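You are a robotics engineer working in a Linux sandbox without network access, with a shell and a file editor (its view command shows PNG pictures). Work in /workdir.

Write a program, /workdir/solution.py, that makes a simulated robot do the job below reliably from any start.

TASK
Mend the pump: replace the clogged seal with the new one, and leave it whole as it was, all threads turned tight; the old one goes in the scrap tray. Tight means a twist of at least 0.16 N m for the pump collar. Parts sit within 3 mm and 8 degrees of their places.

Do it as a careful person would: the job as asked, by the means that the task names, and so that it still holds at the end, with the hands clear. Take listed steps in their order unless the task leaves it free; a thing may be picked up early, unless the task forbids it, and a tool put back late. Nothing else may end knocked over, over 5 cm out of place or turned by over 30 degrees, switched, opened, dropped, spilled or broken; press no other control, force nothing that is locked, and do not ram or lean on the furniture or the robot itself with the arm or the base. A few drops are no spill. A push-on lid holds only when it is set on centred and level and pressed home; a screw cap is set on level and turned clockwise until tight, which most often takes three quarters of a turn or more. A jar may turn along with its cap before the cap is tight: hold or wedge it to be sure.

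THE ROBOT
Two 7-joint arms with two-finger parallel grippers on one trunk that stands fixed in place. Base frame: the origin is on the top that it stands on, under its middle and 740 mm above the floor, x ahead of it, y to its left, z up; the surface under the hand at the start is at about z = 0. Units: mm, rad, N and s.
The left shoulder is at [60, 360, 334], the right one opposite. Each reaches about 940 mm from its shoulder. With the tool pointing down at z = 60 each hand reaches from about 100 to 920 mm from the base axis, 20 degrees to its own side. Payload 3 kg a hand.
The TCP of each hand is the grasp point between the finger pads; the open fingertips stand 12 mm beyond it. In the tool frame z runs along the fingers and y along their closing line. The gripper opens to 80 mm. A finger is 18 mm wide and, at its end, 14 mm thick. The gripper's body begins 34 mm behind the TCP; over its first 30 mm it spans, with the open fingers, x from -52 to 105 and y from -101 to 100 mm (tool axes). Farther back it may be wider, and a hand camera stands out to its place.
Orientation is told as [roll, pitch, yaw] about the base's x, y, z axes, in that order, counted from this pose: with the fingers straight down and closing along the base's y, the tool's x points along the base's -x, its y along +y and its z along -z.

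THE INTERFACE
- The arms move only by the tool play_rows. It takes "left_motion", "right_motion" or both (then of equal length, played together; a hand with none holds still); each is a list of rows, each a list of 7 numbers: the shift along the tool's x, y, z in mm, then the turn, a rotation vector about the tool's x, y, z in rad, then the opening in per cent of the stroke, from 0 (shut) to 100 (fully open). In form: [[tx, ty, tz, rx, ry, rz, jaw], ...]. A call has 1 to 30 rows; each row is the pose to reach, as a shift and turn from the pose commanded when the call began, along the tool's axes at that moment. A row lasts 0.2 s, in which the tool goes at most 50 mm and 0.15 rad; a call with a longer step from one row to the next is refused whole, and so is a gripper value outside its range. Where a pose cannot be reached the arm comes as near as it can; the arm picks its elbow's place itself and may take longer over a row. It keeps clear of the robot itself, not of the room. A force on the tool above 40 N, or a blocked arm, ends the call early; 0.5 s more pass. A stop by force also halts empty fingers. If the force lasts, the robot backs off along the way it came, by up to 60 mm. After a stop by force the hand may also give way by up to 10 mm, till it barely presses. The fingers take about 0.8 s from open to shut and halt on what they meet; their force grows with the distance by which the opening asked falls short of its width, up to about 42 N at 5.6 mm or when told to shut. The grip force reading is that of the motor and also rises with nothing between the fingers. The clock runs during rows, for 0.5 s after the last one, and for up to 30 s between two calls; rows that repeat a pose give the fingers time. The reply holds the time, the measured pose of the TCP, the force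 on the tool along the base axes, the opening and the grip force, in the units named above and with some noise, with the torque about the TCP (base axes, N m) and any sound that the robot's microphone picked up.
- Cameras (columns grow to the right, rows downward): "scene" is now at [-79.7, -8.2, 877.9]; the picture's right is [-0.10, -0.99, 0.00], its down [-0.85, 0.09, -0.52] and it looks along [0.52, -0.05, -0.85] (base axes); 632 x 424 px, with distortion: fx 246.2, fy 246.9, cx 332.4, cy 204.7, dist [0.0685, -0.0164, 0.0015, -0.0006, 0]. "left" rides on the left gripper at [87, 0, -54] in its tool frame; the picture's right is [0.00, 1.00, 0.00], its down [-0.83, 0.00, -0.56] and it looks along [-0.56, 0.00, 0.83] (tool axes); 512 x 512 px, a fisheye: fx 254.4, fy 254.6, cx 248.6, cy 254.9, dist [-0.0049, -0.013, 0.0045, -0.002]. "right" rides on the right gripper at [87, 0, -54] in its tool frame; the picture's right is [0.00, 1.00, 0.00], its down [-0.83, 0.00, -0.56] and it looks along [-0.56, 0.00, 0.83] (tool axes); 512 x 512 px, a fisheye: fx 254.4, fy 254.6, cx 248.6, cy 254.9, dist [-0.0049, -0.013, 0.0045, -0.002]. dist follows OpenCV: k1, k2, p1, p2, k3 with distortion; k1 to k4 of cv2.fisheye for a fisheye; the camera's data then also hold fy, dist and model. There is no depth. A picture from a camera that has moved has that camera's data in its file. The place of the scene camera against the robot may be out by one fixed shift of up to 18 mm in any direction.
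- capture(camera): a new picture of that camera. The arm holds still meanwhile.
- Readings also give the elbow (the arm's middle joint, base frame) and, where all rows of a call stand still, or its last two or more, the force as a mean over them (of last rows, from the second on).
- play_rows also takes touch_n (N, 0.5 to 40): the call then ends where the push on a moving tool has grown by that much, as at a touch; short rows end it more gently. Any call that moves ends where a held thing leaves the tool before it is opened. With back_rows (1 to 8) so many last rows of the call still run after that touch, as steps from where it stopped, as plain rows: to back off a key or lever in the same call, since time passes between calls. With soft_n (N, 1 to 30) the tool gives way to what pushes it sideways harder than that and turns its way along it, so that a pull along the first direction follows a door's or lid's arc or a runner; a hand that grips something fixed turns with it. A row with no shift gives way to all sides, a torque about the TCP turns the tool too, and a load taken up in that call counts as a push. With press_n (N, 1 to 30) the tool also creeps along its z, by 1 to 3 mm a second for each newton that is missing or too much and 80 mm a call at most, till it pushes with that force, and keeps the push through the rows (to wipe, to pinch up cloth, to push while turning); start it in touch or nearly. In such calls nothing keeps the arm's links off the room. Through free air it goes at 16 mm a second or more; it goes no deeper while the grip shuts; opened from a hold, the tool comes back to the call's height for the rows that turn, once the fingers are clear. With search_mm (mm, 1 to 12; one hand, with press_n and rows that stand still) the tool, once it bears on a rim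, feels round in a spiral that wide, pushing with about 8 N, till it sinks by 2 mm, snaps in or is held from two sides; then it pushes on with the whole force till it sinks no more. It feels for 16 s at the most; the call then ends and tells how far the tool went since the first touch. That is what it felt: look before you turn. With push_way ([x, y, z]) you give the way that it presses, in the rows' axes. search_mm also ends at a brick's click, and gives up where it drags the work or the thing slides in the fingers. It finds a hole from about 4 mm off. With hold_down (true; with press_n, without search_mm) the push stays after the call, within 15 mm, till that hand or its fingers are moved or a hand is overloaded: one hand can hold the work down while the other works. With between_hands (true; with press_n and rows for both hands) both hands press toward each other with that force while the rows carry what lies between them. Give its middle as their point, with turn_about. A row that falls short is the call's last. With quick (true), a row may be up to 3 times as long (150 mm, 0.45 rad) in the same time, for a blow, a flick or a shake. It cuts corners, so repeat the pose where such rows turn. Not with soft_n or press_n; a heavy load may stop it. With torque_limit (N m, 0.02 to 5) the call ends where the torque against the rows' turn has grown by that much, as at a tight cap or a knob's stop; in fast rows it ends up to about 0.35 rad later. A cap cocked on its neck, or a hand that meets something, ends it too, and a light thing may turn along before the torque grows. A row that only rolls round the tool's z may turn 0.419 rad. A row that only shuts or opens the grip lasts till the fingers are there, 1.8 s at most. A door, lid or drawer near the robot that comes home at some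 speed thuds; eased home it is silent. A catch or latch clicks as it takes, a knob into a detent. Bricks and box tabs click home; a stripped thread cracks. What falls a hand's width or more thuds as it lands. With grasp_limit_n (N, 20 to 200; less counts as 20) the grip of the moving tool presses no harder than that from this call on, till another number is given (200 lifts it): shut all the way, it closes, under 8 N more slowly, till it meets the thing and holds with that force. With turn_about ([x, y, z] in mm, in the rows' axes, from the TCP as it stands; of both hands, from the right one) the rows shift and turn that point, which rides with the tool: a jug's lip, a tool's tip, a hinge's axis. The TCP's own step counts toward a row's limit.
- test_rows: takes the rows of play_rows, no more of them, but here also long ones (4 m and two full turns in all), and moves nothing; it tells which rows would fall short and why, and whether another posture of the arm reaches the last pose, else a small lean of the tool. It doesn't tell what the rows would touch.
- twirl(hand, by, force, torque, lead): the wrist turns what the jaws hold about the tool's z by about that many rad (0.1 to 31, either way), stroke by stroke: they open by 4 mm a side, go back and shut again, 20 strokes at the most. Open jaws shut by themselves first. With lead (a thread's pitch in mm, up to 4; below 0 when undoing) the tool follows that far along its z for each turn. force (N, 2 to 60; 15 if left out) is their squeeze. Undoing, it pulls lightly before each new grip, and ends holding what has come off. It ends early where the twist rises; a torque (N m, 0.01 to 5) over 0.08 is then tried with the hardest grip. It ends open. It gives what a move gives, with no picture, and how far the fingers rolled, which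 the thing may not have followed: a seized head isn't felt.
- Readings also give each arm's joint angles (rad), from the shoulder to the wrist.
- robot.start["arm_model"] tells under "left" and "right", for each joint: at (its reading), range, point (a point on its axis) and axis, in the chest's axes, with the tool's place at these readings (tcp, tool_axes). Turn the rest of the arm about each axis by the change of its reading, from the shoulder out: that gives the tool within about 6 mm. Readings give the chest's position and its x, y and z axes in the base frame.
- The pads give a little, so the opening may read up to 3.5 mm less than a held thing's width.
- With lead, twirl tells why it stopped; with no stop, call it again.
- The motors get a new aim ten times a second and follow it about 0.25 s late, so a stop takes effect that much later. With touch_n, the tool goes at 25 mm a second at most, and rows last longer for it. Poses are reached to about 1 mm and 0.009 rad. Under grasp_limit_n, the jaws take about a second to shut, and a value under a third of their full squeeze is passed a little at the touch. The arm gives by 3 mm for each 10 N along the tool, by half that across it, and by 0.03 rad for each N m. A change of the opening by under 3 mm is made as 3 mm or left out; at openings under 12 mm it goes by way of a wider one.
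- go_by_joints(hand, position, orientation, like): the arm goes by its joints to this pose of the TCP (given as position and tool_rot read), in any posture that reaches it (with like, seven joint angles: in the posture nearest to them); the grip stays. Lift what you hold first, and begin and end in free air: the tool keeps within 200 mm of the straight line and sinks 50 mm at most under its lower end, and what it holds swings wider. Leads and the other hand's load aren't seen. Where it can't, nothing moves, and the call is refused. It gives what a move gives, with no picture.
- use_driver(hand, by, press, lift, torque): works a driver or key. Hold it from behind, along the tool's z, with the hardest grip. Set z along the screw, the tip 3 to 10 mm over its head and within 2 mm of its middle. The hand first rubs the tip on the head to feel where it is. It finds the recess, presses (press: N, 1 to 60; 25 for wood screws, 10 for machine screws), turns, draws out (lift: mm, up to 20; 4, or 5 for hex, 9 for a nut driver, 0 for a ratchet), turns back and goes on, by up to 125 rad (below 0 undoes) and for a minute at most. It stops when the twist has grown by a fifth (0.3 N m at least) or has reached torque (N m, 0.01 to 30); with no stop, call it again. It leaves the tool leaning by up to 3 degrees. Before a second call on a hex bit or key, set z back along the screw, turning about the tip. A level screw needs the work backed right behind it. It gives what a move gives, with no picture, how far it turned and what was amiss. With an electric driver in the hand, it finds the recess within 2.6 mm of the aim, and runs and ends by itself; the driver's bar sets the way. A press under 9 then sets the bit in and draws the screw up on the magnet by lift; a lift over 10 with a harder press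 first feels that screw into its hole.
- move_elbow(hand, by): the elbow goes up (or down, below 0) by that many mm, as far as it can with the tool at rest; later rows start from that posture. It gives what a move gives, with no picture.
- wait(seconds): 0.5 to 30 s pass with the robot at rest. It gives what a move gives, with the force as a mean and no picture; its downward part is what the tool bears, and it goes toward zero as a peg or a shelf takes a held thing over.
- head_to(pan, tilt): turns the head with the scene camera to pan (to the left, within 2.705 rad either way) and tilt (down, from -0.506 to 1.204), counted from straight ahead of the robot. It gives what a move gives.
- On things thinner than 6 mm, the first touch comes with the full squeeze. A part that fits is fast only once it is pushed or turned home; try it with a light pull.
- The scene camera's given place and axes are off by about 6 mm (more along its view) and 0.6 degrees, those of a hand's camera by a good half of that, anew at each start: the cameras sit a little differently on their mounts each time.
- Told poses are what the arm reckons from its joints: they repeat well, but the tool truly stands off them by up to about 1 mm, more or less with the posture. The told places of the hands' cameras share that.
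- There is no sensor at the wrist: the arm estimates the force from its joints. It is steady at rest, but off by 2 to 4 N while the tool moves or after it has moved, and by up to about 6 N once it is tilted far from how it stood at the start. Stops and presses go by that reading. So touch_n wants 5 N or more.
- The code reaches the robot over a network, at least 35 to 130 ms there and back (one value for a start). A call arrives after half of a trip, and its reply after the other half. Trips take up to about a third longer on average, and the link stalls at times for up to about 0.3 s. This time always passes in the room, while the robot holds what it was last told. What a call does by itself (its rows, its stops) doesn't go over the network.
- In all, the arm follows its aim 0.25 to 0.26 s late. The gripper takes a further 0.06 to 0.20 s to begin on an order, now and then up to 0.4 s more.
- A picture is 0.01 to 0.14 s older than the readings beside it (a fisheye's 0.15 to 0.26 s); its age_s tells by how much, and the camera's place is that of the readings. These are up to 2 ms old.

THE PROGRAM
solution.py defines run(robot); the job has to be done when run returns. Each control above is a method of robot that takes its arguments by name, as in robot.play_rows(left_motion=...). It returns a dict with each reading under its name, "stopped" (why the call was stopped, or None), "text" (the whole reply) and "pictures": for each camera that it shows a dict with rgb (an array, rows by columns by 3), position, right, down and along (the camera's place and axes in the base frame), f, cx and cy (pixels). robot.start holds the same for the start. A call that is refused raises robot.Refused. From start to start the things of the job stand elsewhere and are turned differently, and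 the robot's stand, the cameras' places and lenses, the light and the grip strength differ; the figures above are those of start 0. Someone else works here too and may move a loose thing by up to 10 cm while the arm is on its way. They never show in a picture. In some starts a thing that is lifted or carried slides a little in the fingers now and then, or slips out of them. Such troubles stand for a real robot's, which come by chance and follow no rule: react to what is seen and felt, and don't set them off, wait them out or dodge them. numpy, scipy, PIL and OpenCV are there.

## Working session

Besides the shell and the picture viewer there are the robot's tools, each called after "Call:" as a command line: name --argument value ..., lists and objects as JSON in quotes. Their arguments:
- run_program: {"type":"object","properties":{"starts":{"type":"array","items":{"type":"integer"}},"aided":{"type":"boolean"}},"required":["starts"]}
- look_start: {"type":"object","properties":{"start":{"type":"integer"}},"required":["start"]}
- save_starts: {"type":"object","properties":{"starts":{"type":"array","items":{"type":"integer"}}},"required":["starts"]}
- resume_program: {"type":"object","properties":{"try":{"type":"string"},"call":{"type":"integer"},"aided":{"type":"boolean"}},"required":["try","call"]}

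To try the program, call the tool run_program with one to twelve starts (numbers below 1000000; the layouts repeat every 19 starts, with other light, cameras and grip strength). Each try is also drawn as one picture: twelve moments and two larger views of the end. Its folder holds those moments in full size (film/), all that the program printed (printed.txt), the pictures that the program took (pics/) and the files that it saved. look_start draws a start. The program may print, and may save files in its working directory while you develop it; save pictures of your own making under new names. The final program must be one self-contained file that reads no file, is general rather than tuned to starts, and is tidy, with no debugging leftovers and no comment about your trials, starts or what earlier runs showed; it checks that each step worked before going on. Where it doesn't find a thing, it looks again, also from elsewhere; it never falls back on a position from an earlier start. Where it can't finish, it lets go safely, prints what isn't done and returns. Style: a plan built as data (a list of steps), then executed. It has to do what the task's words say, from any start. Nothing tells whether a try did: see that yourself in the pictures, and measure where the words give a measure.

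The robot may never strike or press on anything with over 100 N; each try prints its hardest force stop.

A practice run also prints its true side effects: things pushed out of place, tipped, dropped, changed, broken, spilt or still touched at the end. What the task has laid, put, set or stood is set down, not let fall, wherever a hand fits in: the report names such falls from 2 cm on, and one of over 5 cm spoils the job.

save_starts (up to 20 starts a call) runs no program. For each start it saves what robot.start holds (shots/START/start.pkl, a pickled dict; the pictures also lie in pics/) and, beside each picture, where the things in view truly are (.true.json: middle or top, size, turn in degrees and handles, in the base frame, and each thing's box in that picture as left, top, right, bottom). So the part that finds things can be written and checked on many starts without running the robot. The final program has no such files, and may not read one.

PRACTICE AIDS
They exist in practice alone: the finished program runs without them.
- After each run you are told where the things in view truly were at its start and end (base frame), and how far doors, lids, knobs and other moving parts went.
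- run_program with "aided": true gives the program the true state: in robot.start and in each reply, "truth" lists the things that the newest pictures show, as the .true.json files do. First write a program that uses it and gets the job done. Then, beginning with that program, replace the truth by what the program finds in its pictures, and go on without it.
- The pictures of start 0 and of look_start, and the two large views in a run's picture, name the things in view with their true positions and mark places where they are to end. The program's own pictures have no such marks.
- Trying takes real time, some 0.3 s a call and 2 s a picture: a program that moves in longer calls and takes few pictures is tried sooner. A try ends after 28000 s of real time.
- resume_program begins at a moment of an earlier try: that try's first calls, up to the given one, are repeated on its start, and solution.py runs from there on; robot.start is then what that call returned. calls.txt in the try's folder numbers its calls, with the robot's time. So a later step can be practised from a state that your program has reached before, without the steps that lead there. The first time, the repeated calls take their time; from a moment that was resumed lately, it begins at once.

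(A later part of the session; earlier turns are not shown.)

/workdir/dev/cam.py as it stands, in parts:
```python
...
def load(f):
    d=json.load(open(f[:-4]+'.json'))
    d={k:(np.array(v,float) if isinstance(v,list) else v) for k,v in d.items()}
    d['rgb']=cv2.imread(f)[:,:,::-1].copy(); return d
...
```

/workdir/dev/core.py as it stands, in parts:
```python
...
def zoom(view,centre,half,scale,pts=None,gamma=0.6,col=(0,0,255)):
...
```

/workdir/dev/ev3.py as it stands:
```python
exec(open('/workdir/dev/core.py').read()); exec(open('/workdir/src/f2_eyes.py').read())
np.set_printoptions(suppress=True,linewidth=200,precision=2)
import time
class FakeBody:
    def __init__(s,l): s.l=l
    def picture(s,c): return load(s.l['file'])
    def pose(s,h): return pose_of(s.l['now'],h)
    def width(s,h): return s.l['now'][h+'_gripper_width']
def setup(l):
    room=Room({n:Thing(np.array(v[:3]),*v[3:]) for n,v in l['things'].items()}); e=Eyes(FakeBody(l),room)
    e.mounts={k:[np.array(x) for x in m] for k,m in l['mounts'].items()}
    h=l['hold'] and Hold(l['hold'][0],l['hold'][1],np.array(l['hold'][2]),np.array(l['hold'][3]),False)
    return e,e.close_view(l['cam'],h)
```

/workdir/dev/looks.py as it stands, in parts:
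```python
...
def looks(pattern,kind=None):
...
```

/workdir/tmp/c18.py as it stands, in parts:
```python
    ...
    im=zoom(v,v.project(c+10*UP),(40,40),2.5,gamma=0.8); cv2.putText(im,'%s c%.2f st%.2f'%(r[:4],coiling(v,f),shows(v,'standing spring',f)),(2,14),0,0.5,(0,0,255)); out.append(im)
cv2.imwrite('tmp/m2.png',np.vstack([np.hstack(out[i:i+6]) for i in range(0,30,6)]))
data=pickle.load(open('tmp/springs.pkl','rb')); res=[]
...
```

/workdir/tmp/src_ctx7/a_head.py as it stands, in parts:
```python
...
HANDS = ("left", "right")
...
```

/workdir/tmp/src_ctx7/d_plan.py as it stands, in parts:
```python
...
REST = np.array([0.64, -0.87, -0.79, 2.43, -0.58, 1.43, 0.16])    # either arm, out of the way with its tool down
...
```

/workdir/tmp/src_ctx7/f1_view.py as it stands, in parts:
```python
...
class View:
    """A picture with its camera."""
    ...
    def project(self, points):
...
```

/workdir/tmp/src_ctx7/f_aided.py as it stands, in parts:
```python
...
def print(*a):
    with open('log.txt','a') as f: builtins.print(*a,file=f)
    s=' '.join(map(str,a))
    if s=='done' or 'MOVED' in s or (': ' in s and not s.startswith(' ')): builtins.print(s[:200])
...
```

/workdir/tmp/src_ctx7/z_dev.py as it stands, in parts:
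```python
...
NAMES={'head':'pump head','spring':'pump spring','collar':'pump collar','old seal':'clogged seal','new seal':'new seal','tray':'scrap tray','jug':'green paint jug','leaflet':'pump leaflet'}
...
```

Call:
run_program --starts '[320,321,322,323,324,325,326,327,328,329,330,331]' --aided true

```text
start 320: the program ran to its end; ended at 440 s after 261 calls; force stops 0; side effects: mend seal old was dropped, not set down; picture: runs/033_start320/film.png
truly, at the start (base frame, mm): new seal middle [108.0, -29.0, 8.0], turned 61.0 degrees; pump collar middle [170.0, 150.0, 100.0], turned -90.0 degrees; pump head middle [152.0, 150.0, 154.0], turned -90.0 degrees; scrap tray top [145.0, -147.0, 4.0], turned -19.0 degrees; pump leaflet middle [456.0, 84.0, 133.0], turned -90.0 degrees
truly, at the end (base frame, mm): pump barrel middle [169.0, 150.0, 64.0], turned -90.0 degrees; pump plunger middle [169.0, 150.0, 105.0], turned -90.0 degrees; new seal middle [301.0, 387.0, 8.0], turned 171.0 degrees; pump spring middle [231.0, 32.0, 11.0], turned -30.0 degrees; pump collar middle [287.0, -17.0, 20.0], turned -125.0 degrees; pump head middle [196.0, -85.0, 11.0], turned 88.0 degrees; clogged seal middle [181.0, -13.0, 8.0], turned -91.0 degrees; scrap tray top [145.0, -147.0, 4.0], turned -19.0 degrees; green paint jug middle [170.0, 149.0, 46.0], turned -90.0 degrees; pump leaflet middle [456.0, 84.0, 133.0], turned -90.0 degrees
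 128 FELL head [254.5 -15.    0. ] {'centre': [196.0, -85.0, 11.0], 'yaw': 88.0, 'tilt': 180, 'foot_top_z': [0.0, 22.0]}
 191 FELL spring [236.9  20.5   0. ] {'centre': [231.0, 32.0, 11.0], 'yaw': -30.0, 'tilt': 0, 'foot_top_z': [0.0, 22.0]}
 307 FELL collar [270.1 -12.    0. ] {'centre': [287.0, -17.0, 20.0], 'yaw': -125.0, 'tilt': 0, 'foot_top_z': [0.0, 40.0]}
 373 FELL old seal [183.5 -29.8   0. ] {'centre': [181.0, -13.0, 8.0], 'yaw': -91.0, 'tilt': 0, 'foot_top_z': [0.0, 16.0]}
 432 FELL new seal [296.2 376.1   0. ] {'centre': [301.0, 387.0, 8.0], 'yaw': 171.0, 'tilt': 0, 'foot_top_z': [0.0, 16.0]}
 440 The pump is mended.

start 321: the program ran to its end; ended at 464 s after 278 calls; force stops 0; side effects: mend seal old was dropped, not set down; picture: runs/033_start321/film.png
truly, at the start (base frame, mm): new seal middle [136.0, -55.0, 8.0], turned 124.0 degrees; pump collar middle [120.0, 100.0, 100.0], turned -90.0 degrees; pump head middle [102.0, 100.0, 154.0], turned -90.0 degrees; scrap tray top [150.0, -220.0, 4.0], turned -90.0 degrees; pump leaflet middle [402.0, 53.0, 133.0], turned -79.0 degrees
truly, at the end (base frame, mm): pump barrel middle [120.0, 99.0, 64.0], turned -91.0 degrees; pump plunger middle [120.0, 99.0, 105.0], turned -90.0 degrees; new seal middle [171.0, -5.0, 8.0], turned -165.0 degrees; pump spring middle [223.0, -3.0, 9.0], turned -72.0 degrees; pump collar middle [195.0, 256.0, 20.0], turned -102.0 degrees; pump head middle [268.0, -22.0, 11.0], turned 129.0 degrees; clogged seal middle [196.0, -107.0, 8.0], turned 40.0 degrees; scrap tray top [150.0, -220.0, 4.0], turned -90.0 degrees; green paint jug middle [120.0, 100.0, 46.0], turned -90.0 degrees; pump leaflet middle [402.0, 53.0, 133.0], turned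 -79.0 degrees; scrap tray middle [150.0, -220.0, 13.0], turned -90.0 degrees
 129 FELL head [231.  -46.5   0. ] {'centre': [268.0, -22.0, 11.0], 'yaw': 129.0, 'tilt': 0, 'foot_top_z': [0.0, 22.0]}
 202 FELL spring [198.7  -0.6   0. ] {'centre': [223.0, -3.0, 9.0], 'yaw': -72.0, 'tilt': 90, 'foot_top_z': [0.0, 18.0]}
 318 FELL collar [181.7 262.7   0. ] {'centre': [195.0, 256.0, 20.0], 'yaw': -102.0, 'tilt': 0, 'foot_top_z': [0.0, 40.0]}
 380 FELL old seal [199.2 -45.5   0. ] {'centre': [196.0, -107.0, 8.0], 'yaw': 40.0, 'tilt': 180, 'foot_top_z': [0.0, 16.0]}
 436 FELL new seal [158.9 -31.4   0. ] {'centre': [171.0, -5.0, 8.0], 'yaw': -165.0, 'tilt': 180, 'foot_top_z': [0.0, 16.0]}
 464 The pump is mended.

start 322: the program ran to its end; ended at 420 s after 246 calls; force stops 0; side effects: mend seal old was dropped, not set down; picture: runs/033_start322/film.png
truly, at the start (base frame, mm): new seal middle [128.0, 0.0, 8.0], turned -46.0 degrees; pump collar middle [170.0, 150.0, 100.0], turned -90.0 degrees; pump head middle [152.0, 150.0, 154.0], turned -90.0 degrees; scrap tray top [200.0, -170.0, 4.0], turned -90.0 degrees; pump leaflet middle [460.0, 69.0, 133.0], turned -94.0 degrees; green paint jug middle [170.0, 150.0, 46.0], turned -90.0 degrees
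truly, at the end (base frame, mm): pump barrel middle [169.0, 150.0, 64.0], turned -89.0 degrees; pump plunger middle [169.0, 150.0, 105.0], turned -89.0 degrees; new seal middle [149.0, -12.0, 8.0], turned 83.0 degrees; pump spring middle [283.0, 11.0, 9.0], turned -167.0 degrees; pump collar middle [255.0, 315.0, 20.0], turned -80.0 degrees; pump head middle [122.0, 57.0, 11.0], turned -93.0 degrees; clogged seal middle [244.0, -88.0, 8.0], turned -130.0 degrees; scrap tray top [200.0, -170.0, 4.0], turned -90.0 degrees; green paint jug middle [170.0, 150.0, 46.0], turned -89.0 degrees; scrap tray middle [200.0, -170.0, 13.0], turned -90.0 degrees; pump leaflet middle [460.0, 69.0, 133.0], turned -94.0 degrees
 121 FELL head [225.1  -2.3   0. ] {'centre': [122.0, 57.0, 11.0], 'yaw': -93.0, 'tilt': 0, 'foot_top_z': [0.0, 22.0]}
 172 FELL spring [300.1  11.7   0. ] {'centre': [283.0, 11.0, 9.0], 'yaw': -167.0, 'tilt': 90, 'foot_top_z': [-2.0, 20.0]}
 294 FELL collar [243.7 304.7   0. ] {'centre': [255.0, 315.0, 20.0], 'yaw': -80.0, 'tilt': 0, 'foot_top_z': [0.0, 40.0]}
 352 FELL old seal [227.8 -36.1   0. ] {'centre': [244.0, -88.0, 8.0], 'yaw': -130.0, 'tilt': 180, 'foot_top_z': [0.0, 16.0]}
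 404 FELL new seal [171.2 -56.6   0. ] {'centre': [149.0, -12.0, 8.0], 'yaw': 83.0, 'tilt': 180, 'foot_top_z': [0.0, 16.0]}
 420 The pump is mended.

start 323: the program ran to its end; ended at 456 s after 270 calls; force stops 0; side effects: mend seal old was dropped, not set down; picture: runs/033_start323/film.png
truly, at the start (base frame, mm): new seal middle [139.0, -52.0, 8.0], turned 20.0 degrees; pump collar middle [120.0, 100.0, 100.0], turned -90.0 degrees; pump head middle [102.0, 100.0, 154.0], turned -90.0 degrees; scrap tray top [150.0, -220.0, 4.0], turned -90.0 degrees; pump leaflet middle [409.0, 199.0, 133.0], turned -87.0 degrees
truly, at the end (base frame, mm): pump barrel middle [121.0, 99.0, 64.0], turned -90.0 degrees; pump plunger middle [121.0, 99.0, 105.0], turned -89.0 degrees; new seal middle [184.0, -87.0, 8.0], turned 52.0 degrees; pump spring middle [240.0, -60.0, 11.0], turned -109.0 degrees; pump collar middle [243.0, 178.0, 20.0], turned -26.0 degrees; pump head middle [329.0, -179.0, 11.0], turned -48.0 degrees; clogged seal middle [404.0, -274.0, 13.0], turned 136.0 degrees; scrap tray top [150.0, -220.0, 4.0], turned -90.0 degrees; scrap tray middle [150.0, -220.0, 13.0], turned -90.0 degrees; green paint jug middle [121.0, 99.0, 46.0], turned -90.0 degrees; pump leaflet middle [409.0, 199.0, 133.0], turned -87.0 degrees
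 126 FELL head [ 348.4 -149.8    0. ] {'centre': [329.0, -179.0, 11.0], 'yaw': -48.0, 'tilt': 0, 'foot_top_z': [0.0, 22.0]}
 196 FELL spring [227. -53.   0.] {'centre': [240.0, -60.0, 11.0], 'yaw': -109.0, 'tilt': 0, 'foot_top_z': [0.0, 22.0]}
 322 FELL collar [252.6 187.    0. ] {'centre': [243.0, 178.0, 20.0], 'yaw': -26.0, 'tilt': 0, 'foot_top_z': [0.0, 40.0]}
 384 FELL old seal [ 384.1 -271.5    0. ] {'centre': [404.0, -274.0, 13.0], 'yaw': 136.0, 'tilt': 90, 'foot_top_z': [-5.0, 31.0]}
 441 FELL new seal [164.9 -87.9   0. ] {'centre': [184.0, -87.0, 8.0], 'yaw': 52.0, 'tilt': 0, 'foot_top_z': [0.0, 16.0]}
 456 The pump is mended.

start 324: the program ran to its end; ended at 474 s after 273 calls; force stops 0; side effects: mend seal old was dropped, not set down; picture: runs/033_start324/film.png
truly, at the start (base frame, mm): new seal middle [207.0, -168.0, 8.0], turned -105.0 degrees; pump collar middle [170.0, 50.0, 100.0], turned -90.0 degrees; pump head middle [152.0, 50.0, 154.0], turned -90.0 degrees; scrap tray top [200.0, -270.0, 4.0], turned -90.0 degrees; pump leaflet middle [367.0, 84.0, 133.0], turned -87.0 degrees; scrap tray middle [200.0, -270.0, 13.0], turned -90.0 degrees
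truly, at the end (base frame, mm): pump barrel middle [170.0, 49.0, 64.0], turned -90.0 degrees; pump plunger middle [170.0, 49.0, 105.0], turned -90.0 degrees; new seal middle [344.0, -301.0, 8.0], turned 148.0 degrees; pump spring middle [149.0, -192.0, 11.0], turned 96.0 degrees; pump collar middle [433.0, -370.0, 23.0], turned -120.0 degrees; pump head middle [362.0, -154.0, 11.0], turned -168.0 degrees; clogged seal middle [176.0, -95.0, 11.0], turned -145.0 degrees; scrap tray top [200.0, -270.0, 4.0], turned -90.0 degrees; scrap tray middle [200.0, -270.0, 13.0], turned -90.0 degrees; pump leaflet middle [367.0, 84.0, 133.0], turned -87.0 degrees; green paint jug middle [170.0, 49.0, 46.0], turned -90.0 degrees
 133 FELL head [ 417.4 -247.6    0. ] {'centre': [362.0, -154.0, 11.0], 'yaw': -168.0, 'tilt': 0, 'foot_top_z': [0.0, 22.0]}
 200 FELL spring [ 137.1 -165.     0. ] {'centre': [149.0, -192.0, 11.0], 'yaw': 96.0, 'tilt': 180, 'foot_top_z': [0.0, 22.0]}
 333 FELL collar [ 404.4 -348.3    0. ] {'centre': [433.0, -370.0, 23.0], 'yaw': -120.0, 'tilt': 90, 'foot_top_z': [-7.0, 52.0]}
 397 FELL old seal [ 167.3 -113.2    0. ] {'centre': [176.0, -95.0, 11.0], 'yaw': -145.0, 'tilt': 50, 'foot_top_z': [-6.0, 29.0]}
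 464 FELL new seal [ 322.4 -267.7    0. ] {'centre': [344.0, -301.0, 8.0], 'yaw': 148.0, 'tilt': 180, 'foot_top_z': [0.0, 16.0]}
 474 The pump is mended.

start 325: the program ran to its end; ended at 468 s after 275 calls; force stops 0; side effects: mend seal old was dropped, not set down; picture: runs/033_start325/film.png
truly, at the start (base frame, mm): new seal middle [245.0, -29.0, 8.0], turned -154.0 degrees; pump collar middle [170.0, 100.0, 100.0], turned -90.0 degrees; pump head middle [152.0, 100.0, 154.0], turned -90.0 degrees; scrap tray top [205.0, -137.0, 4.0], turned 97.0 degrees; pump leaflet middle [434.0, 31.0, 133.0], turned -85.0 degrees; green paint jug middle [170.0, 100.0, 46.0], turned -90.0 degrees
truly, at the end (base frame, mm): pump barrel middle [171.0, 99.0, 64.0], turned -90.0 degrees; pump plunger middle [171.0, 99.0, 105.0], turned -90.0 degrees; new seal middle [389.0, -250.0, 8.0], turned -129.0 degrees; pump spring middle [292.0, 300.0, 11.0], turned -10.0 degrees; pump collar middle [360.0, 314.0, 20.0], turned -8.0 degrees; pump head middle [402.0, -376.0, 12.0], turned 8.0 degrees; clogged seal middle [171.0, 237.0, 8.0], turned -73.0 degrees; scrap tray top [205.0, -137.0, 4.0], turned 97.0 degrees; scrap tray middle [205.0, -137.0, 13.0], turned 97.0 degrees; pump leaflet middle [434.0, 31.0, 133.0], turned -85.0 degrees; green paint jug middle [171.0, 99.0, 46.0], turned -90.0 degrees
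 128 FELL head [ 369.5 -341.4    0. ] {'centre': [402.0, -376.0, 12.0], 'yaw': 8.0, 'tilt': 79, 'foot_top_z': [-14.0, 38.0]}
 188 FELL spring [296.1 290.9   0. ] {'centre': [292.0, 300.0, 11.0], 'yaw': -10.0, 'tilt': 0, 'foot_top_z': [0.0, 22.0]}
 312 FELL collar [349.8 303.3   0. ] {'centre': [360.0, 314.0, 20.0], 'yaw': -8.0, 'tilt': 0, 'foot_top_z': [0.0, 40.0]}
 391 FELL old seal [199.5 259.    0. ] {'centre': [171.0, 237.0, 8.0], 'yaw': -73.0, 'tilt': 180, 'foot_top_z': [0.0, 16.0]}
 455 FELL new seal [ 413.7 -297.2    0. ] {'centre': [389.0, -250.0, 8.0], 'yaw': -129.0, 'tilt': 180, 'foot_top_z': [0.0, 16.0]}
 468 The pump is mended.

start 326: the program ran to its end; ended at 473 s after 273 calls; force stops 0; side effects: mend seal old was dropped, not set down; picture: runs/033_start326/film.png
truly, at the start (base frame, mm): new seal middle [162.0, -59.0, 8.0], turned -179.0 degrees; pump collar middle [170.0, 150.0, 100.0], turned -90.0 degrees; pump head middle [152.0, 150.0, 154.0], turned -90.0 degrees; scrap tray top [166.0, -143.0, 4.0], turned -180.0 degrees; pump leaflet middle [359.0, 87.0, 133.0], turned -93.0 degrees; green paint jug middle [170.0, 150.0, 46.0], turned -90.0 degrees; scrap tray middle [166.0, -143.0, 13.0], turned -180.0 degrees
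truly, at the end (base frame, mm): pump barrel middle [170.0, 149.0, 64.0], turned -90.0 degrees; new seal middle [167.0, -14.0, 8.0], turned -79.0 degrees; pump spring middle [385.0, -236.0, 11.0], turned -15.0 degrees; pump collar middle [408.0, -386.0, 20.0], turned 141.0 degrees; pump head middle [478.0, -275.0, 12.0], turned 143.0 degrees; clogged seal middle [489.0, -411.0, 8.0], turned 149.0 degrees; scrap tray top [166.0, -143.0, 4.0], turned -180.0 degrees; scrap tray middle [166.0, -143.0, 13.0], turned -180.0 degrees; green paint jug middle [169.0, 149.0, 46.0], turned -90.0 degrees; pump leaflet middle [359.0, 87.0, 133.0], turned -93.0 degrees
 142 FELL head [ 402.4 -308.8    0. ] {'centre': [478.0, -275.0, 12.0], 'yaw': 143.0, 'tilt': 79, 'foot_top_z': [-14.0, 38.0]}
 204 FELL spring [ 361.9 -234.1    0. ] {'centre': [385.0, -236.0, 11.0], 'yaw': -15.0, 'tilt': 0, 'foot_top_z': [0.0, 22.0]}
 320 FELL collar [ 416.4 -380.1    0. ] {'centre': [408.0, -386.0, 20.0], 'yaw': 141.0, 'tilt': 0, 'foot_top_z': [0.0, 40.0]}
 394 FELL old seal [ 415.8 -310.8    0. ] {'centre': [489.0, -411.0, 8.0], 'yaw': 149.0, 'tilt': 180, 'foot_top_z': [0.0, 16.0]}
 453 FELL new seal [150.5 -13.1   0. ] {'centre': [167.0, -14.0, 8.0], 'yaw': -79.0, 'tilt': 0, 'foot_top_z': [0.0, 16.0]}
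 473 The pump is mended.

start 327: the program ran to its end; ended at 543 s after 339 calls; force stops 0; side effects: mend seal old was dropped, not set down; picture: runs/033_start327/film.png
truly, at the start (base frame, mm): new seal middle [119.0, 24.0, 8.0], turned 4.0 degrees; pump collar middle [70.0, 150.0, 100.0], turned -90.0 degrees; pump head middle [52.0, 150.0, 154.0], turned -90.0 degrees; scrap tray top [100.0, -170.0, 4.0], turned -90.0 degrees; pump leaflet middle [281.0, 241.0, 133.0], turned -92.0 degrees
truly, at the end (base frame, mm): pump barrel middle [70.0, 150.0, 64.0], turned -90.0 degrees; pump plunger middle [70.0, 150.0, 105.0], turned -89.0 degrees; new seal middle [132.0, -51.0, 8.0], turned 23.0 degrees; pump spring middle [256.0, -75.0, 11.0], turned -141.0 degrees; pump collar middle [446.0, -162.0, 20.0], turned -112.0 degrees; pump head middle [303.0, -191.0, 12.0], turned -66.0 degrees; clogged seal middle [359.0, -5.0, 8.0], turned 73.0 degrees; scrap tray top [100.0, -170.0, 4.0], turned -90.0 degrees; scrap tray middle [100.0, -170.0, 13.0], turned -90.0 degrees; green paint jug middle [70.0, 150.0, 46.0], turned -90.0 degrees; pump leaflet middle [281.0, 241.0, 133.0], turned -92.0 degrees
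 145 FELL head [304.1 -95.2   0. ] {'centre': [303.0, -191.0, 12.0], 'yaw': -66.0, 'tilt': 79, 'foot_top_z': [-14.0, 38.0]}
 227 FELL spring [242.6 -82.2   0. ] {'centre': [256.0, -75.0, 11.0], 'yaw': -141.0, 'tilt': 0, 'foot_top_z': [0.0, 22.0]}
 387 FELL collar [323.9 -92.8   0. ] {'centre': [446.0, -162.0, 20.0], 'yaw': -112.0, 'tilt': 180, 'foot_top_z': [0.0, 40.0]}
 460 FELL old seal [355.6 -88.8   0. ] {'centre': [359.0, -5.0, 8.0], 'yaw': 73.0, 'tilt': 180, 'foot_top_z': [0.0, 16.0]}
 530 FELL new seal [131.2 -59.    0. ] {'centre': [132.0, -51.0, 8.0], 'yaw': 23.0, 'tilt': 0, 'foot_top_z': [0.0, 16.0]}
 543 The pump is mended.

start 328: the program ran to its end; ended at 442 s after 260 calls; force stops 0; side effects: mend seal old was dropped, not set down; picture: runs/033_start328/film.png
truly, at the start (base frame, mm): new seal middle [179.0, -12.0, 8.0], turned 19.0 degrees; pump collar middle [170.0, 150.0, 100.0], turned -90.0 degrees; pump head middle [152.0, 150.0, 154.0], turned -90.0 degrees; scrap tray top [138.0, -142.0, 4.0], turned -21.0 degrees; pump leaflet middle [447.0, 143.0, 133.0], turned -107.0 degrees; green paint jug middle [170.0, 150.0, 46.0], turned -90.0 degrees
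truly, at the end (base frame, mm): pump barrel middle [170.0, 150.0, 64.0], turned -90.0 degrees; pump plunger middle [169.0, 150.0, 105.0], turned -90.0 degrees; new seal middle [222.0, 17.0, 8.0], turned -97.0 degrees; pump spring middle [283.0, 302.0, 11.0], turned -102.0 degrees; pump collar middle [404.0, -33.0, 23.0], turned 19.0 degrees; pump head middle [371.0, -281.0, 11.0], turned 50.0 degrees; clogged seal middle [419.0, -189.0, 8.0], turned -166.0 degrees; scrap tray top [138.0, -142.0, 4.0], turned -21.0 degrees; green paint jug middle [170.0, 150.0, 46.0], turned -90.0 degrees; scrap tray middle [138.0, -142.0, 13.0], turned -21.0 degrees; pump leaflet middle [447.0, 143.0, 133.0], turned -107.0 degrees
 132 FELL head [ 357.3 -255.5    0. ] {'centre': [371.0, -281.0, 11.0], 'yaw': 50.0, 'tilt': 0, 'foot_top_z': [0.0, 22.0]}
 191 FELL spring [269.9 298.9   0. ] {'centre': [283.0, 302.0, 11.0], 'yaw': -102.0, 'tilt': 0, 'foot_top_z': [0.0, 22.0]}
 303 FELL collar [ 315.7 -177.2    0. ] {'centre': [404.0, -33.0, 23.0], 'yaw': 19.0, 'tilt': 180, 'foot_top_z': [3.0, 43.0]}
 370 FELL old seal [ 363.4 -174.     0. ] {'centre': [419.0, -189.0, 8.0], 'yaw': -166.0, 'tilt': 180, 'foot_top_z': [0.0, 16.0]}
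 430 FELL new seal [183.7 -23.9   0. ] {'centre': [222.0, 17.0, 8.0], 'yaw': -97.0, 'tilt': 180, 'foot_top_z': [0.0, 16.0]}
 442 The pump is mended.

start 329: the program ran to its end; ended at 546 s after 333 calls; force stops 0; side effects: mend seal old was dropped, not set down; picture: runs/033_start329/film.png
truly, at the start (base frame, mm): new seal middle [140.0, -11.0, 8.0], turned 129.0 degrees; pump collar middle [120.0, 200.0, 100.0], turned -90.0 degrees; pump head middle [102.0, 200.0, 154.0], turned -90.0 degrees; scrap tray top [150.0, -120.0, 4.0], turned -90.0 degrees; pump leaflet middle [324.0, 182.0, 133.0], turned -94.0 degrees
truly, at the end (base frame, mm): pump barrel middle [120.0, 199.0, 64.0], turned -90.0 degrees; pump plunger middle [120.0, 199.0, 105.0], turned -90.0 degrees; new seal middle [264.0, -300.0, 13.0], turned 156.0 degrees; pump spring middle [413.0, -151.0, 9.0], turned -94.0 degrees; pump collar middle [233.0, -44.0, 22.0], turned -66.0 degrees; pump head middle [370.0, -291.0, 11.0], turned -71.0 degrees; clogged seal middle [282.0, -185.0, 8.0], turned -28.0 degrees; scrap tray top [150.0, -120.0, 4.0], turned -90.0 degrees; scrap tray middle [150.0, -120.0, 13.0], turned -90.0 degrees
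 143 FELL head [ 306.3 -301.3    0. ] {'centre': [370.0, -291.0, 11.0], 'yaw': -71.0, 'tilt': 180, 'foot_top_z': [0.0, 22.0]}
 212 FELL spring [ 394.4 -164.5    0. ] {'centre': [413.0, -151.0, 9.0], 'yaw': -94.0, 'tilt': 90, 'foot_top_z': [-2.0, 19.0]}
 381 FELL collar [ 327.8 -143.3    0. ] {'centre': [233.0, -44.0, 22.0], 'yaw': -66.0, 'tilt': 90, 'foot_top_z': [-8.0, 51.0]}
 456 FELL old seal [ 301.8 -157.8    0. ] {'centre': [282.0, -185.0, 8.0], 'yaw': -28.0, 'tilt': 180, 'foot_top_z': [0.0, 16.0]}
 528 FELL new seal [ 275.6 -270.9    0. ] {'centre': [264.0, -300.0, 13.0], 'yaw': 156.0, 'tilt': 90, 'foot_top_z': [0.0, 26.0]}
 545 The pump is mended.

start 330: the program ran to its end; ended at 510 s after 296 calls; force stops 0; side effects: mend seal old was dropped, not set down; picture: runs/033_start330/film.png
truly, at the start (base frame, mm): new seal middle [179.0, -22.0, 8.0], turned 64.0 degrees; pump collar middle [120.0, 100.0, 100.0], turned -90.0 degrees; pump head middle [102.0, 100.0, 154.0], turned -90.0 degrees; scrap tray top [85.0, -124.0, 4.0], turned 78.0 degrees; pump leaflet middle [332.0, 55.0, 133.0], turned -93.0 degrees
truly, at the end (base frame, mm): pump barrel middle [120.0, 99.0, 64.0], turned -90.0 degrees; pump plunger middle [119.0, 99.0, 105.0], turned -90.0 degrees; new seal middle [450.0, 382.0, 8.0], turned 145.0 degrees; pump spring middle [374.0, -245.0, 11.0], turned -65.0 degrees; pump collar middle [276.0, 371.0, 20.0], turned -33.0 degrees; pump head middle [415.0, -369.0, 12.0], turned 70.0 degrees; clogged seal middle [493.0, -356.0, 8.0], turned 135.0 degrees; scrap tray top [85.0, -124.0, 4.0], turned 78.0 degrees; pump leaflet middle [332.0, 55.0, 133.0], turned -93.0 degrees; green paint jug middle [120.0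, 100.0, 46.0], turned -90.0 degrees
 140 FELL head [ 426. -256.    0.] {'centre': [415.0, -369.0, 12.0], 'yaw': 70.0, 'tilt': 79, 'foot_top_z': [-14.0, 38.0]}
 217 FELL spring [ 380.3 -253.9    0. ] {'centre': [374.0, -245.0, 11.0], 'yaw': -65.0, 'tilt': 0, 'foot_top_z': [0.0, 22.0]}
 347 FELL collar [298.9 379.6   0. ] {'centre': [276.0, 371.0, 20.0], 'yaw': -33.0, 'tilt': 0, 'foot_top_z': [0.0, 40.0]}
 423 FELL old seal [ 459.6 -311.7    0. ] {'centre': [493.0, -356.0, 8.0], 'yaw': 135.0, 'tilt': 0, 'foot_top_z': [0.0, 16.0]}
 498 FELL new seal [454.6 389.1   0. ] {'centre': [450.0, 382.0, 8.0], 'yaw': 145.0, 'tilt': 0, 'foot_top_z': [0.0, 16.0]}
 510 The pump is mended.

start 331: the program ran to its end; ended at 432 s after 249 calls; force stops 0; side effects: mend seal old was dropped, not set down; picture: runs/033_start331/film.png
truly, at the start (base frame, mm): pump plunger middle [170.0, 50.0, 105.0], turned -90.0 degrees; new seal middle [236.0, -75.0, 8.0], turned 51.0 degrees; pump spring middle [170.0, 50.0, 131.0], turned -90.0 degrees; pump collar middle [170.0, 50.0, 100.0], turned -90.0 degrees; pump head middle [152.0, 50.0, 154.0], turned -90.0 degrees; scrap tray top [200.0, -270.0, 4.0], turned -90.0 degrees; pump leaflet middle [480.0, -50.0, 133.0], turned -89.0 degrees; scrap tray middle [200.0, -270.0, 13.0], turned -90.0 degrees; green paint jug middle [170.0, 50.0, 46.0], turned -90.0 degrees
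truly, at the end (base frame, mm): pump barrel middle [170.0, 49.0, 64.0], turned -90.0 degrees; new seal middle [179.0, -132.0, 8.0], turned 82.0 degrees; pump spring middle [243.0, 218.0, 9.0], turned 146.0 degrees; pump collar middle [302.0, 161.0, 20.0], turned -48.0 degrees; pump head middle [169.0, 172.0, 11.0], turned 47.0 degrees; clogged seal middle [291.0, -126.0, 8.0], turned -72.0 degrees; scrap tray top [200.0, -270.0, 4.0], turned -90.0 degrees; scrap tray middle [200.0, -270.0, 13.0], turned -90.0 degrees; green paint jug middle [170.0, 49.0, 46.0], turned -90.0 degrees; pump leaflet middle [480.0, -50.0, 133.0], turned -89.0 degrees
 118 FELL head [267.4 218.4   0. ] {'centre': [169.0, 172.0, 11.0], 'yaw': 47.0, 'tilt': 180, 'foot_top_z': [0.0, 22.0]}
 181 FELL spring [240.7 241.4   0. ] {'centre': [243.0, 218.0, 9.0], 'yaw': 146.0, 'tilt': 90, 'foot_top_z': [-1.0, 18.0]}
 297 FELL collar [291.6 177.3   0. ] {'centre': [302.0, 161.0, 20.0], 'yaw': -48.0, 'tilt': 0, 'foot_top_z': [0.0, 40.0]}
 355 FELL old seal [ 314.6 -123.4    0. ] {'centre': [291.0, -126.0, 8.0], 'yaw': -72.0, 'tilt': 0, 'foot_top_z': [0.0, 16.0]}
 379 toss new seal: the new seal has been moved
 420 FELL new seal [ 187.9 -148.4    0. ] {'centre': [179.0, -132.0, 8.0], 'yaw': 82.0, 'tilt': 0, 'foot_top_z': [0.0, 16.0]}
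 432 The pump is mended.
```

```bash
cd /workdir && export OMP_NUM_THREADS=1 && cat dev/core.py dev/looks.py | head -70; cat > tmp/i2.py <<'EOF'
exec(open('/workdir/dev/ev3.py').read())
rows=[]
for t in ['033_start324','033_start329','033_start321']:
    L=[l for l in looks(t) if l['cam']=='scene']
    ref=View(load(L[0]['file'])); v=View(load(L[-2]['file']))
    rest=[l for l in L if max(np.abs(np.array(l['now'][h+'_joint angles'])-REST).max() for h in HANDS)<0.2] if 'REST' in globals() else L
    print(t,len(L),ref.position,v.position)
    v=View(load(L[-1]['file']))
    d=np.clip(128+4*(v.rgb-ref.rgb),0,255)
    a=np.hstack([v.rgb[80:330,130:530],d[80:330,130:530]]).astype(np.uint8)
    rows.append(cv2.resize(a,None,fx=2,fy=2,interpolation=cv2.INTER_CUBIC))
cv2.imwrite('tmp/m1.png',np.vstack(rows)[...,::-1])
EOF
python3 tmp/i2.py
```

```text
import sys; sys.path.insert(0,'/workdir/dev')
for _f in ('a_head','b_arm','c_room','d_plan','e_body','f1_view'): exec(open('/workdir/src/%s.py'%_f).read())
from looks import looks
from cam import load
import glob,json,pickle
NAMES={'head':'pump head','spring':'pump spring','collar':'pump collar','old seal':'clogged seal','new seal':'new seal'}
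def pose_of(now,h): return np.array(now[h+'_position'],float),Rotation.from_euler('xyz',now[h+'_tool_rot']).as_matrix()*[-1,1,-1]
def zoom(view,centre,half,scale,pts=None,gamma=0.6,col=(0,0,255)):
    u,v=centre; im=cv2.getRectSubPix(view.rgb,(2*half[0],2*half[1]),(float(u),float(v)))
    im=np.clip(255*(im/np.percentile(im,99.5))**gamma,0,255).astype(np.uint8)[:,:,::-1]
    im=cv2.resize(im,None,fx=scale,fy=scale,interpolation=cv2.INTER_CUBIC)
    if pts is not None:
        for p in (pts.reshape(-1,2)-[u,v]+half)*scale-0.5-0*scale:
            if np.abs(p).max()<5000: cv2.circle(im,(int(round(p[0])),int(round(p[1]))),1,col,-1)
    return im
import json,glob,os,numpy as np,cv2
from cam import load
def looks(pattern,kind=None):
    out=[]
    for d in sorted(glob.glob('/workdir/runs/'+pattern)):
        if not os.path.exists(d+'/looks.json'): continue
        L=json.load(open(d+'/looks.json')); F=[f for f in sorted(glob.glob(d+'/pics/*.png'),key=lambda f:int(os.path.basename(f).split('_')[0])) if not os.path.basename(f).startswith('000_')]
        for l,f in zip(L,F):
            assert l['cam'] in f,(l['cam'],f)
            l['file']=f; l['run']=os.path.basename(d); l['T']={t['name']:dict(t,centre=t.get('centre') or t['top']) for t in l['truth']}
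            if kind is None or l['what'][0] in kind: out.append(l)
    return out
033_start324 17 [-90.5   0.1 868.4] [-90.5   0.1 868.4]
033_start329 17 [-90.7  -0.  868.3] [-90.7  -0.  868.3]
033_start321 17 [-90.6  -0.  868.3] [-90.6  -0.  868.3]
```

View /workdir/tmp/m1.png

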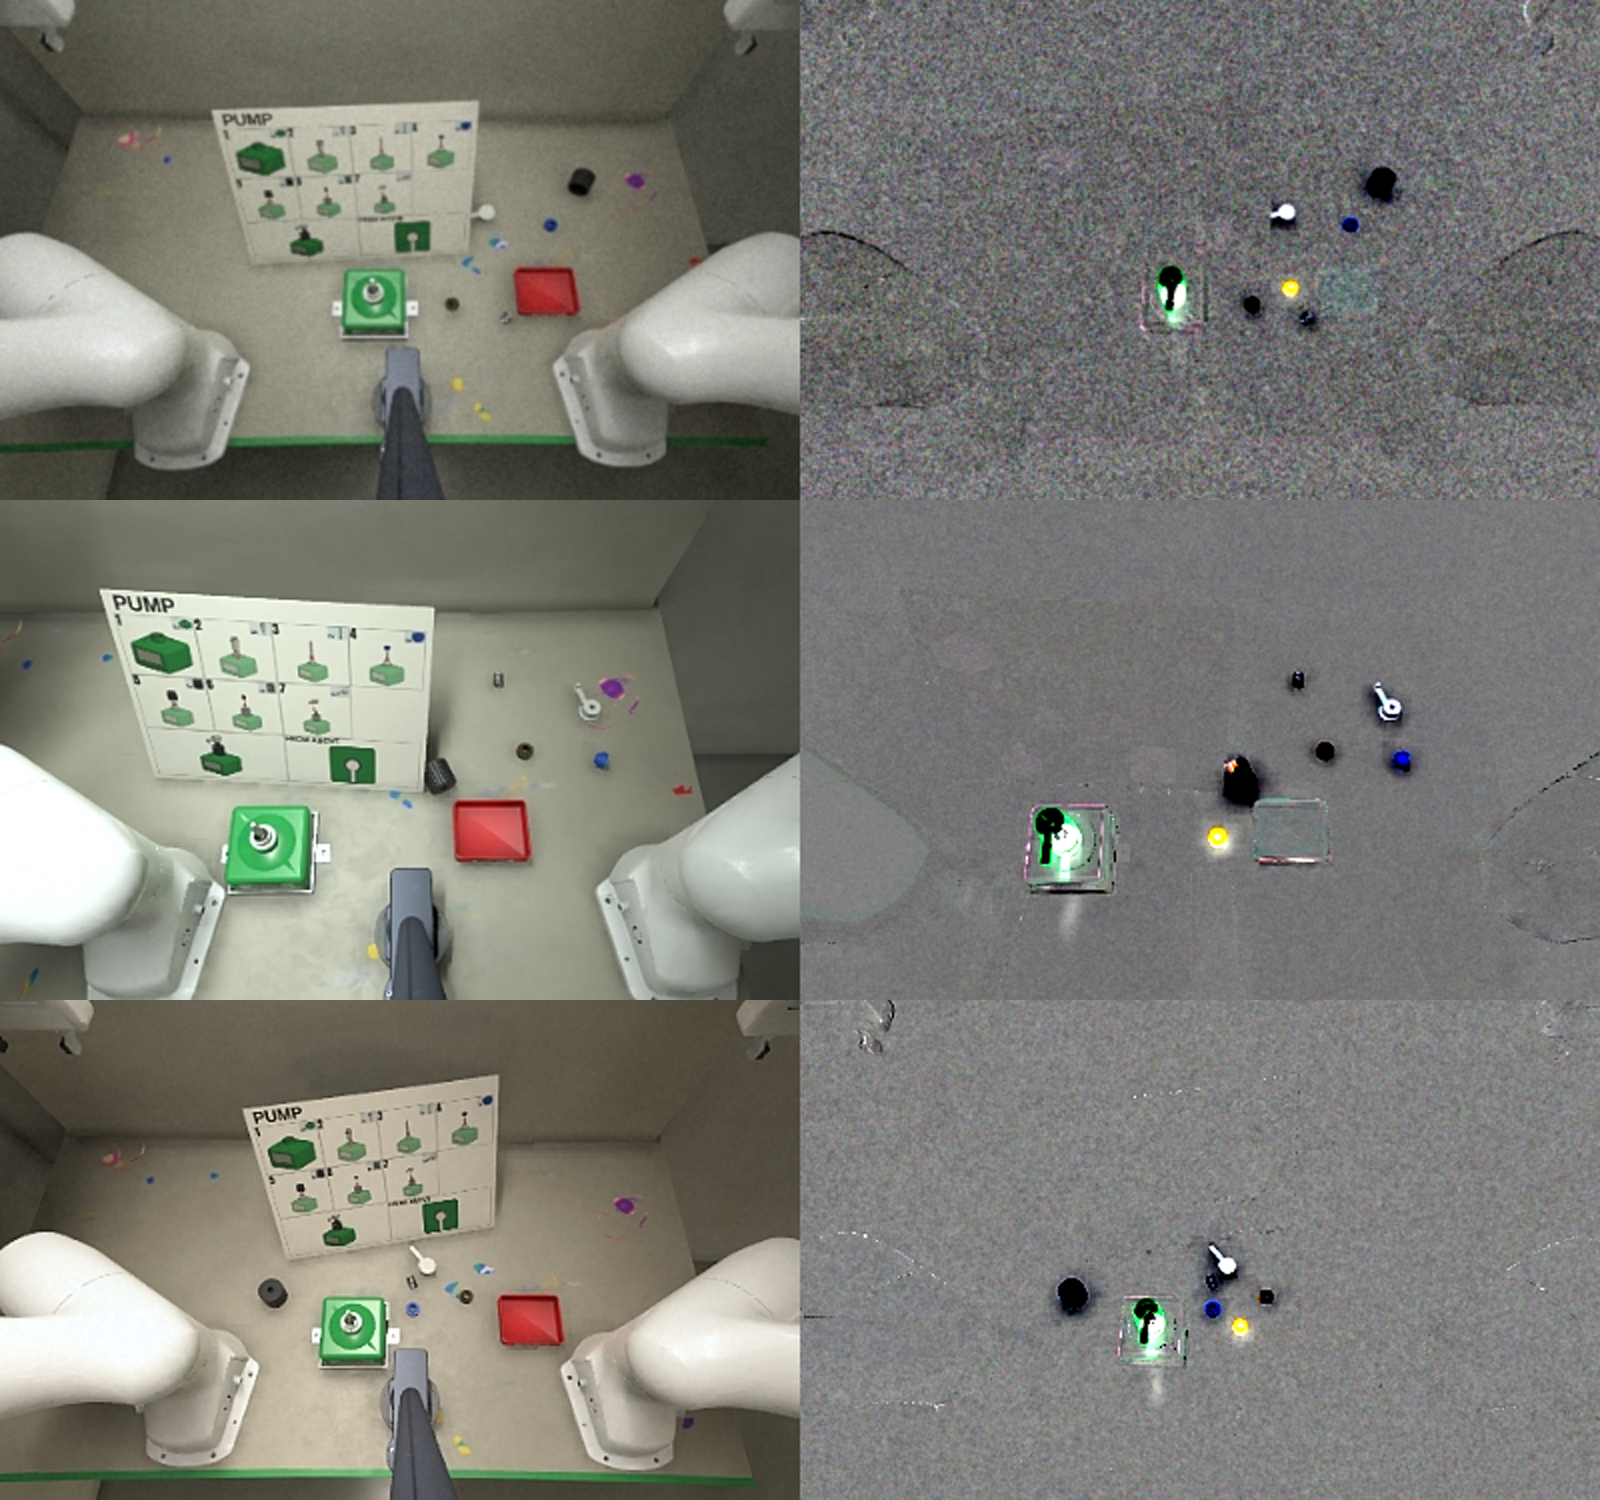

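```bash
cd /workdir && export OMP_NUM_THREADS=1 && cat > tmp/fell.py <<'EOF'
exec(open('/workdir/dev/ev3.py').read())
def fell(pat='033*'):
    """(name, truth, scene look, [hand looks])"""
    out=[]
    for d in sorted(glob.glob('/workdir/runs/'+pat)):
        L=looks(os.path.basename(d)); 
        ev=[l.split() for l in open(d+'/log.txt') if 'FELL' in l]
        for e in ev:
            t=float(e[0]); n=' '.join(e[2:4]) if e[3]=='seal' else e[2]
            i=min((k for k,l in enumerate(L) if l['cam']=='scene'),key=lambda k:abs(L[k]['now']['time_s']-t))
            hl=[]
            for l in L[i+1:i+3]:
                if l['cam']=='scene': break
                hl.append(l)
            out.append((n,L[i]['T'][NAMES[n]],L[i],hl,L[0]))
    return out
import os
EOF
cat > tmp/i3.py <<'EOF'
exec(open('/workdir/tmp/fell.py').read())
F=fell()
def mont(sel,name):
    tiles=[]
    for n,t,s,hl,_ in sel:
        for l in hl:
            e,v=setup(l); z=zoom(v,v.project(np.array(t['centre'])),(50,50),2.6,gamma=0.7)
            cv2.putText(z,'%s %s t%s y%s'%(l['run'][-3:],n,t['tilt'],t['yaw']),(2,12),0,0.45,(0,255,255)); tiles.append(z)
    while len(tiles)%6: tiles.append(tiles[0]*0)
    cv2.imwrite(name,np.vstack([np.hstack(tiles[i:i+6]) for i in range(0,len(tiles),6)]))
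mont([f for f in F if f[0] in('head','collar') and f[1]['tilt']],'tmp/m1.png')
mont([f for f in F if 'seal' in f[0] and f[1]['tilt']]+[f for f in F if 'seal' in f[0] and not f[1]['tilt']][:3],'tmp/m2.png')
EOF
python3 tmp/i3.py
```

```text
(no output)
```

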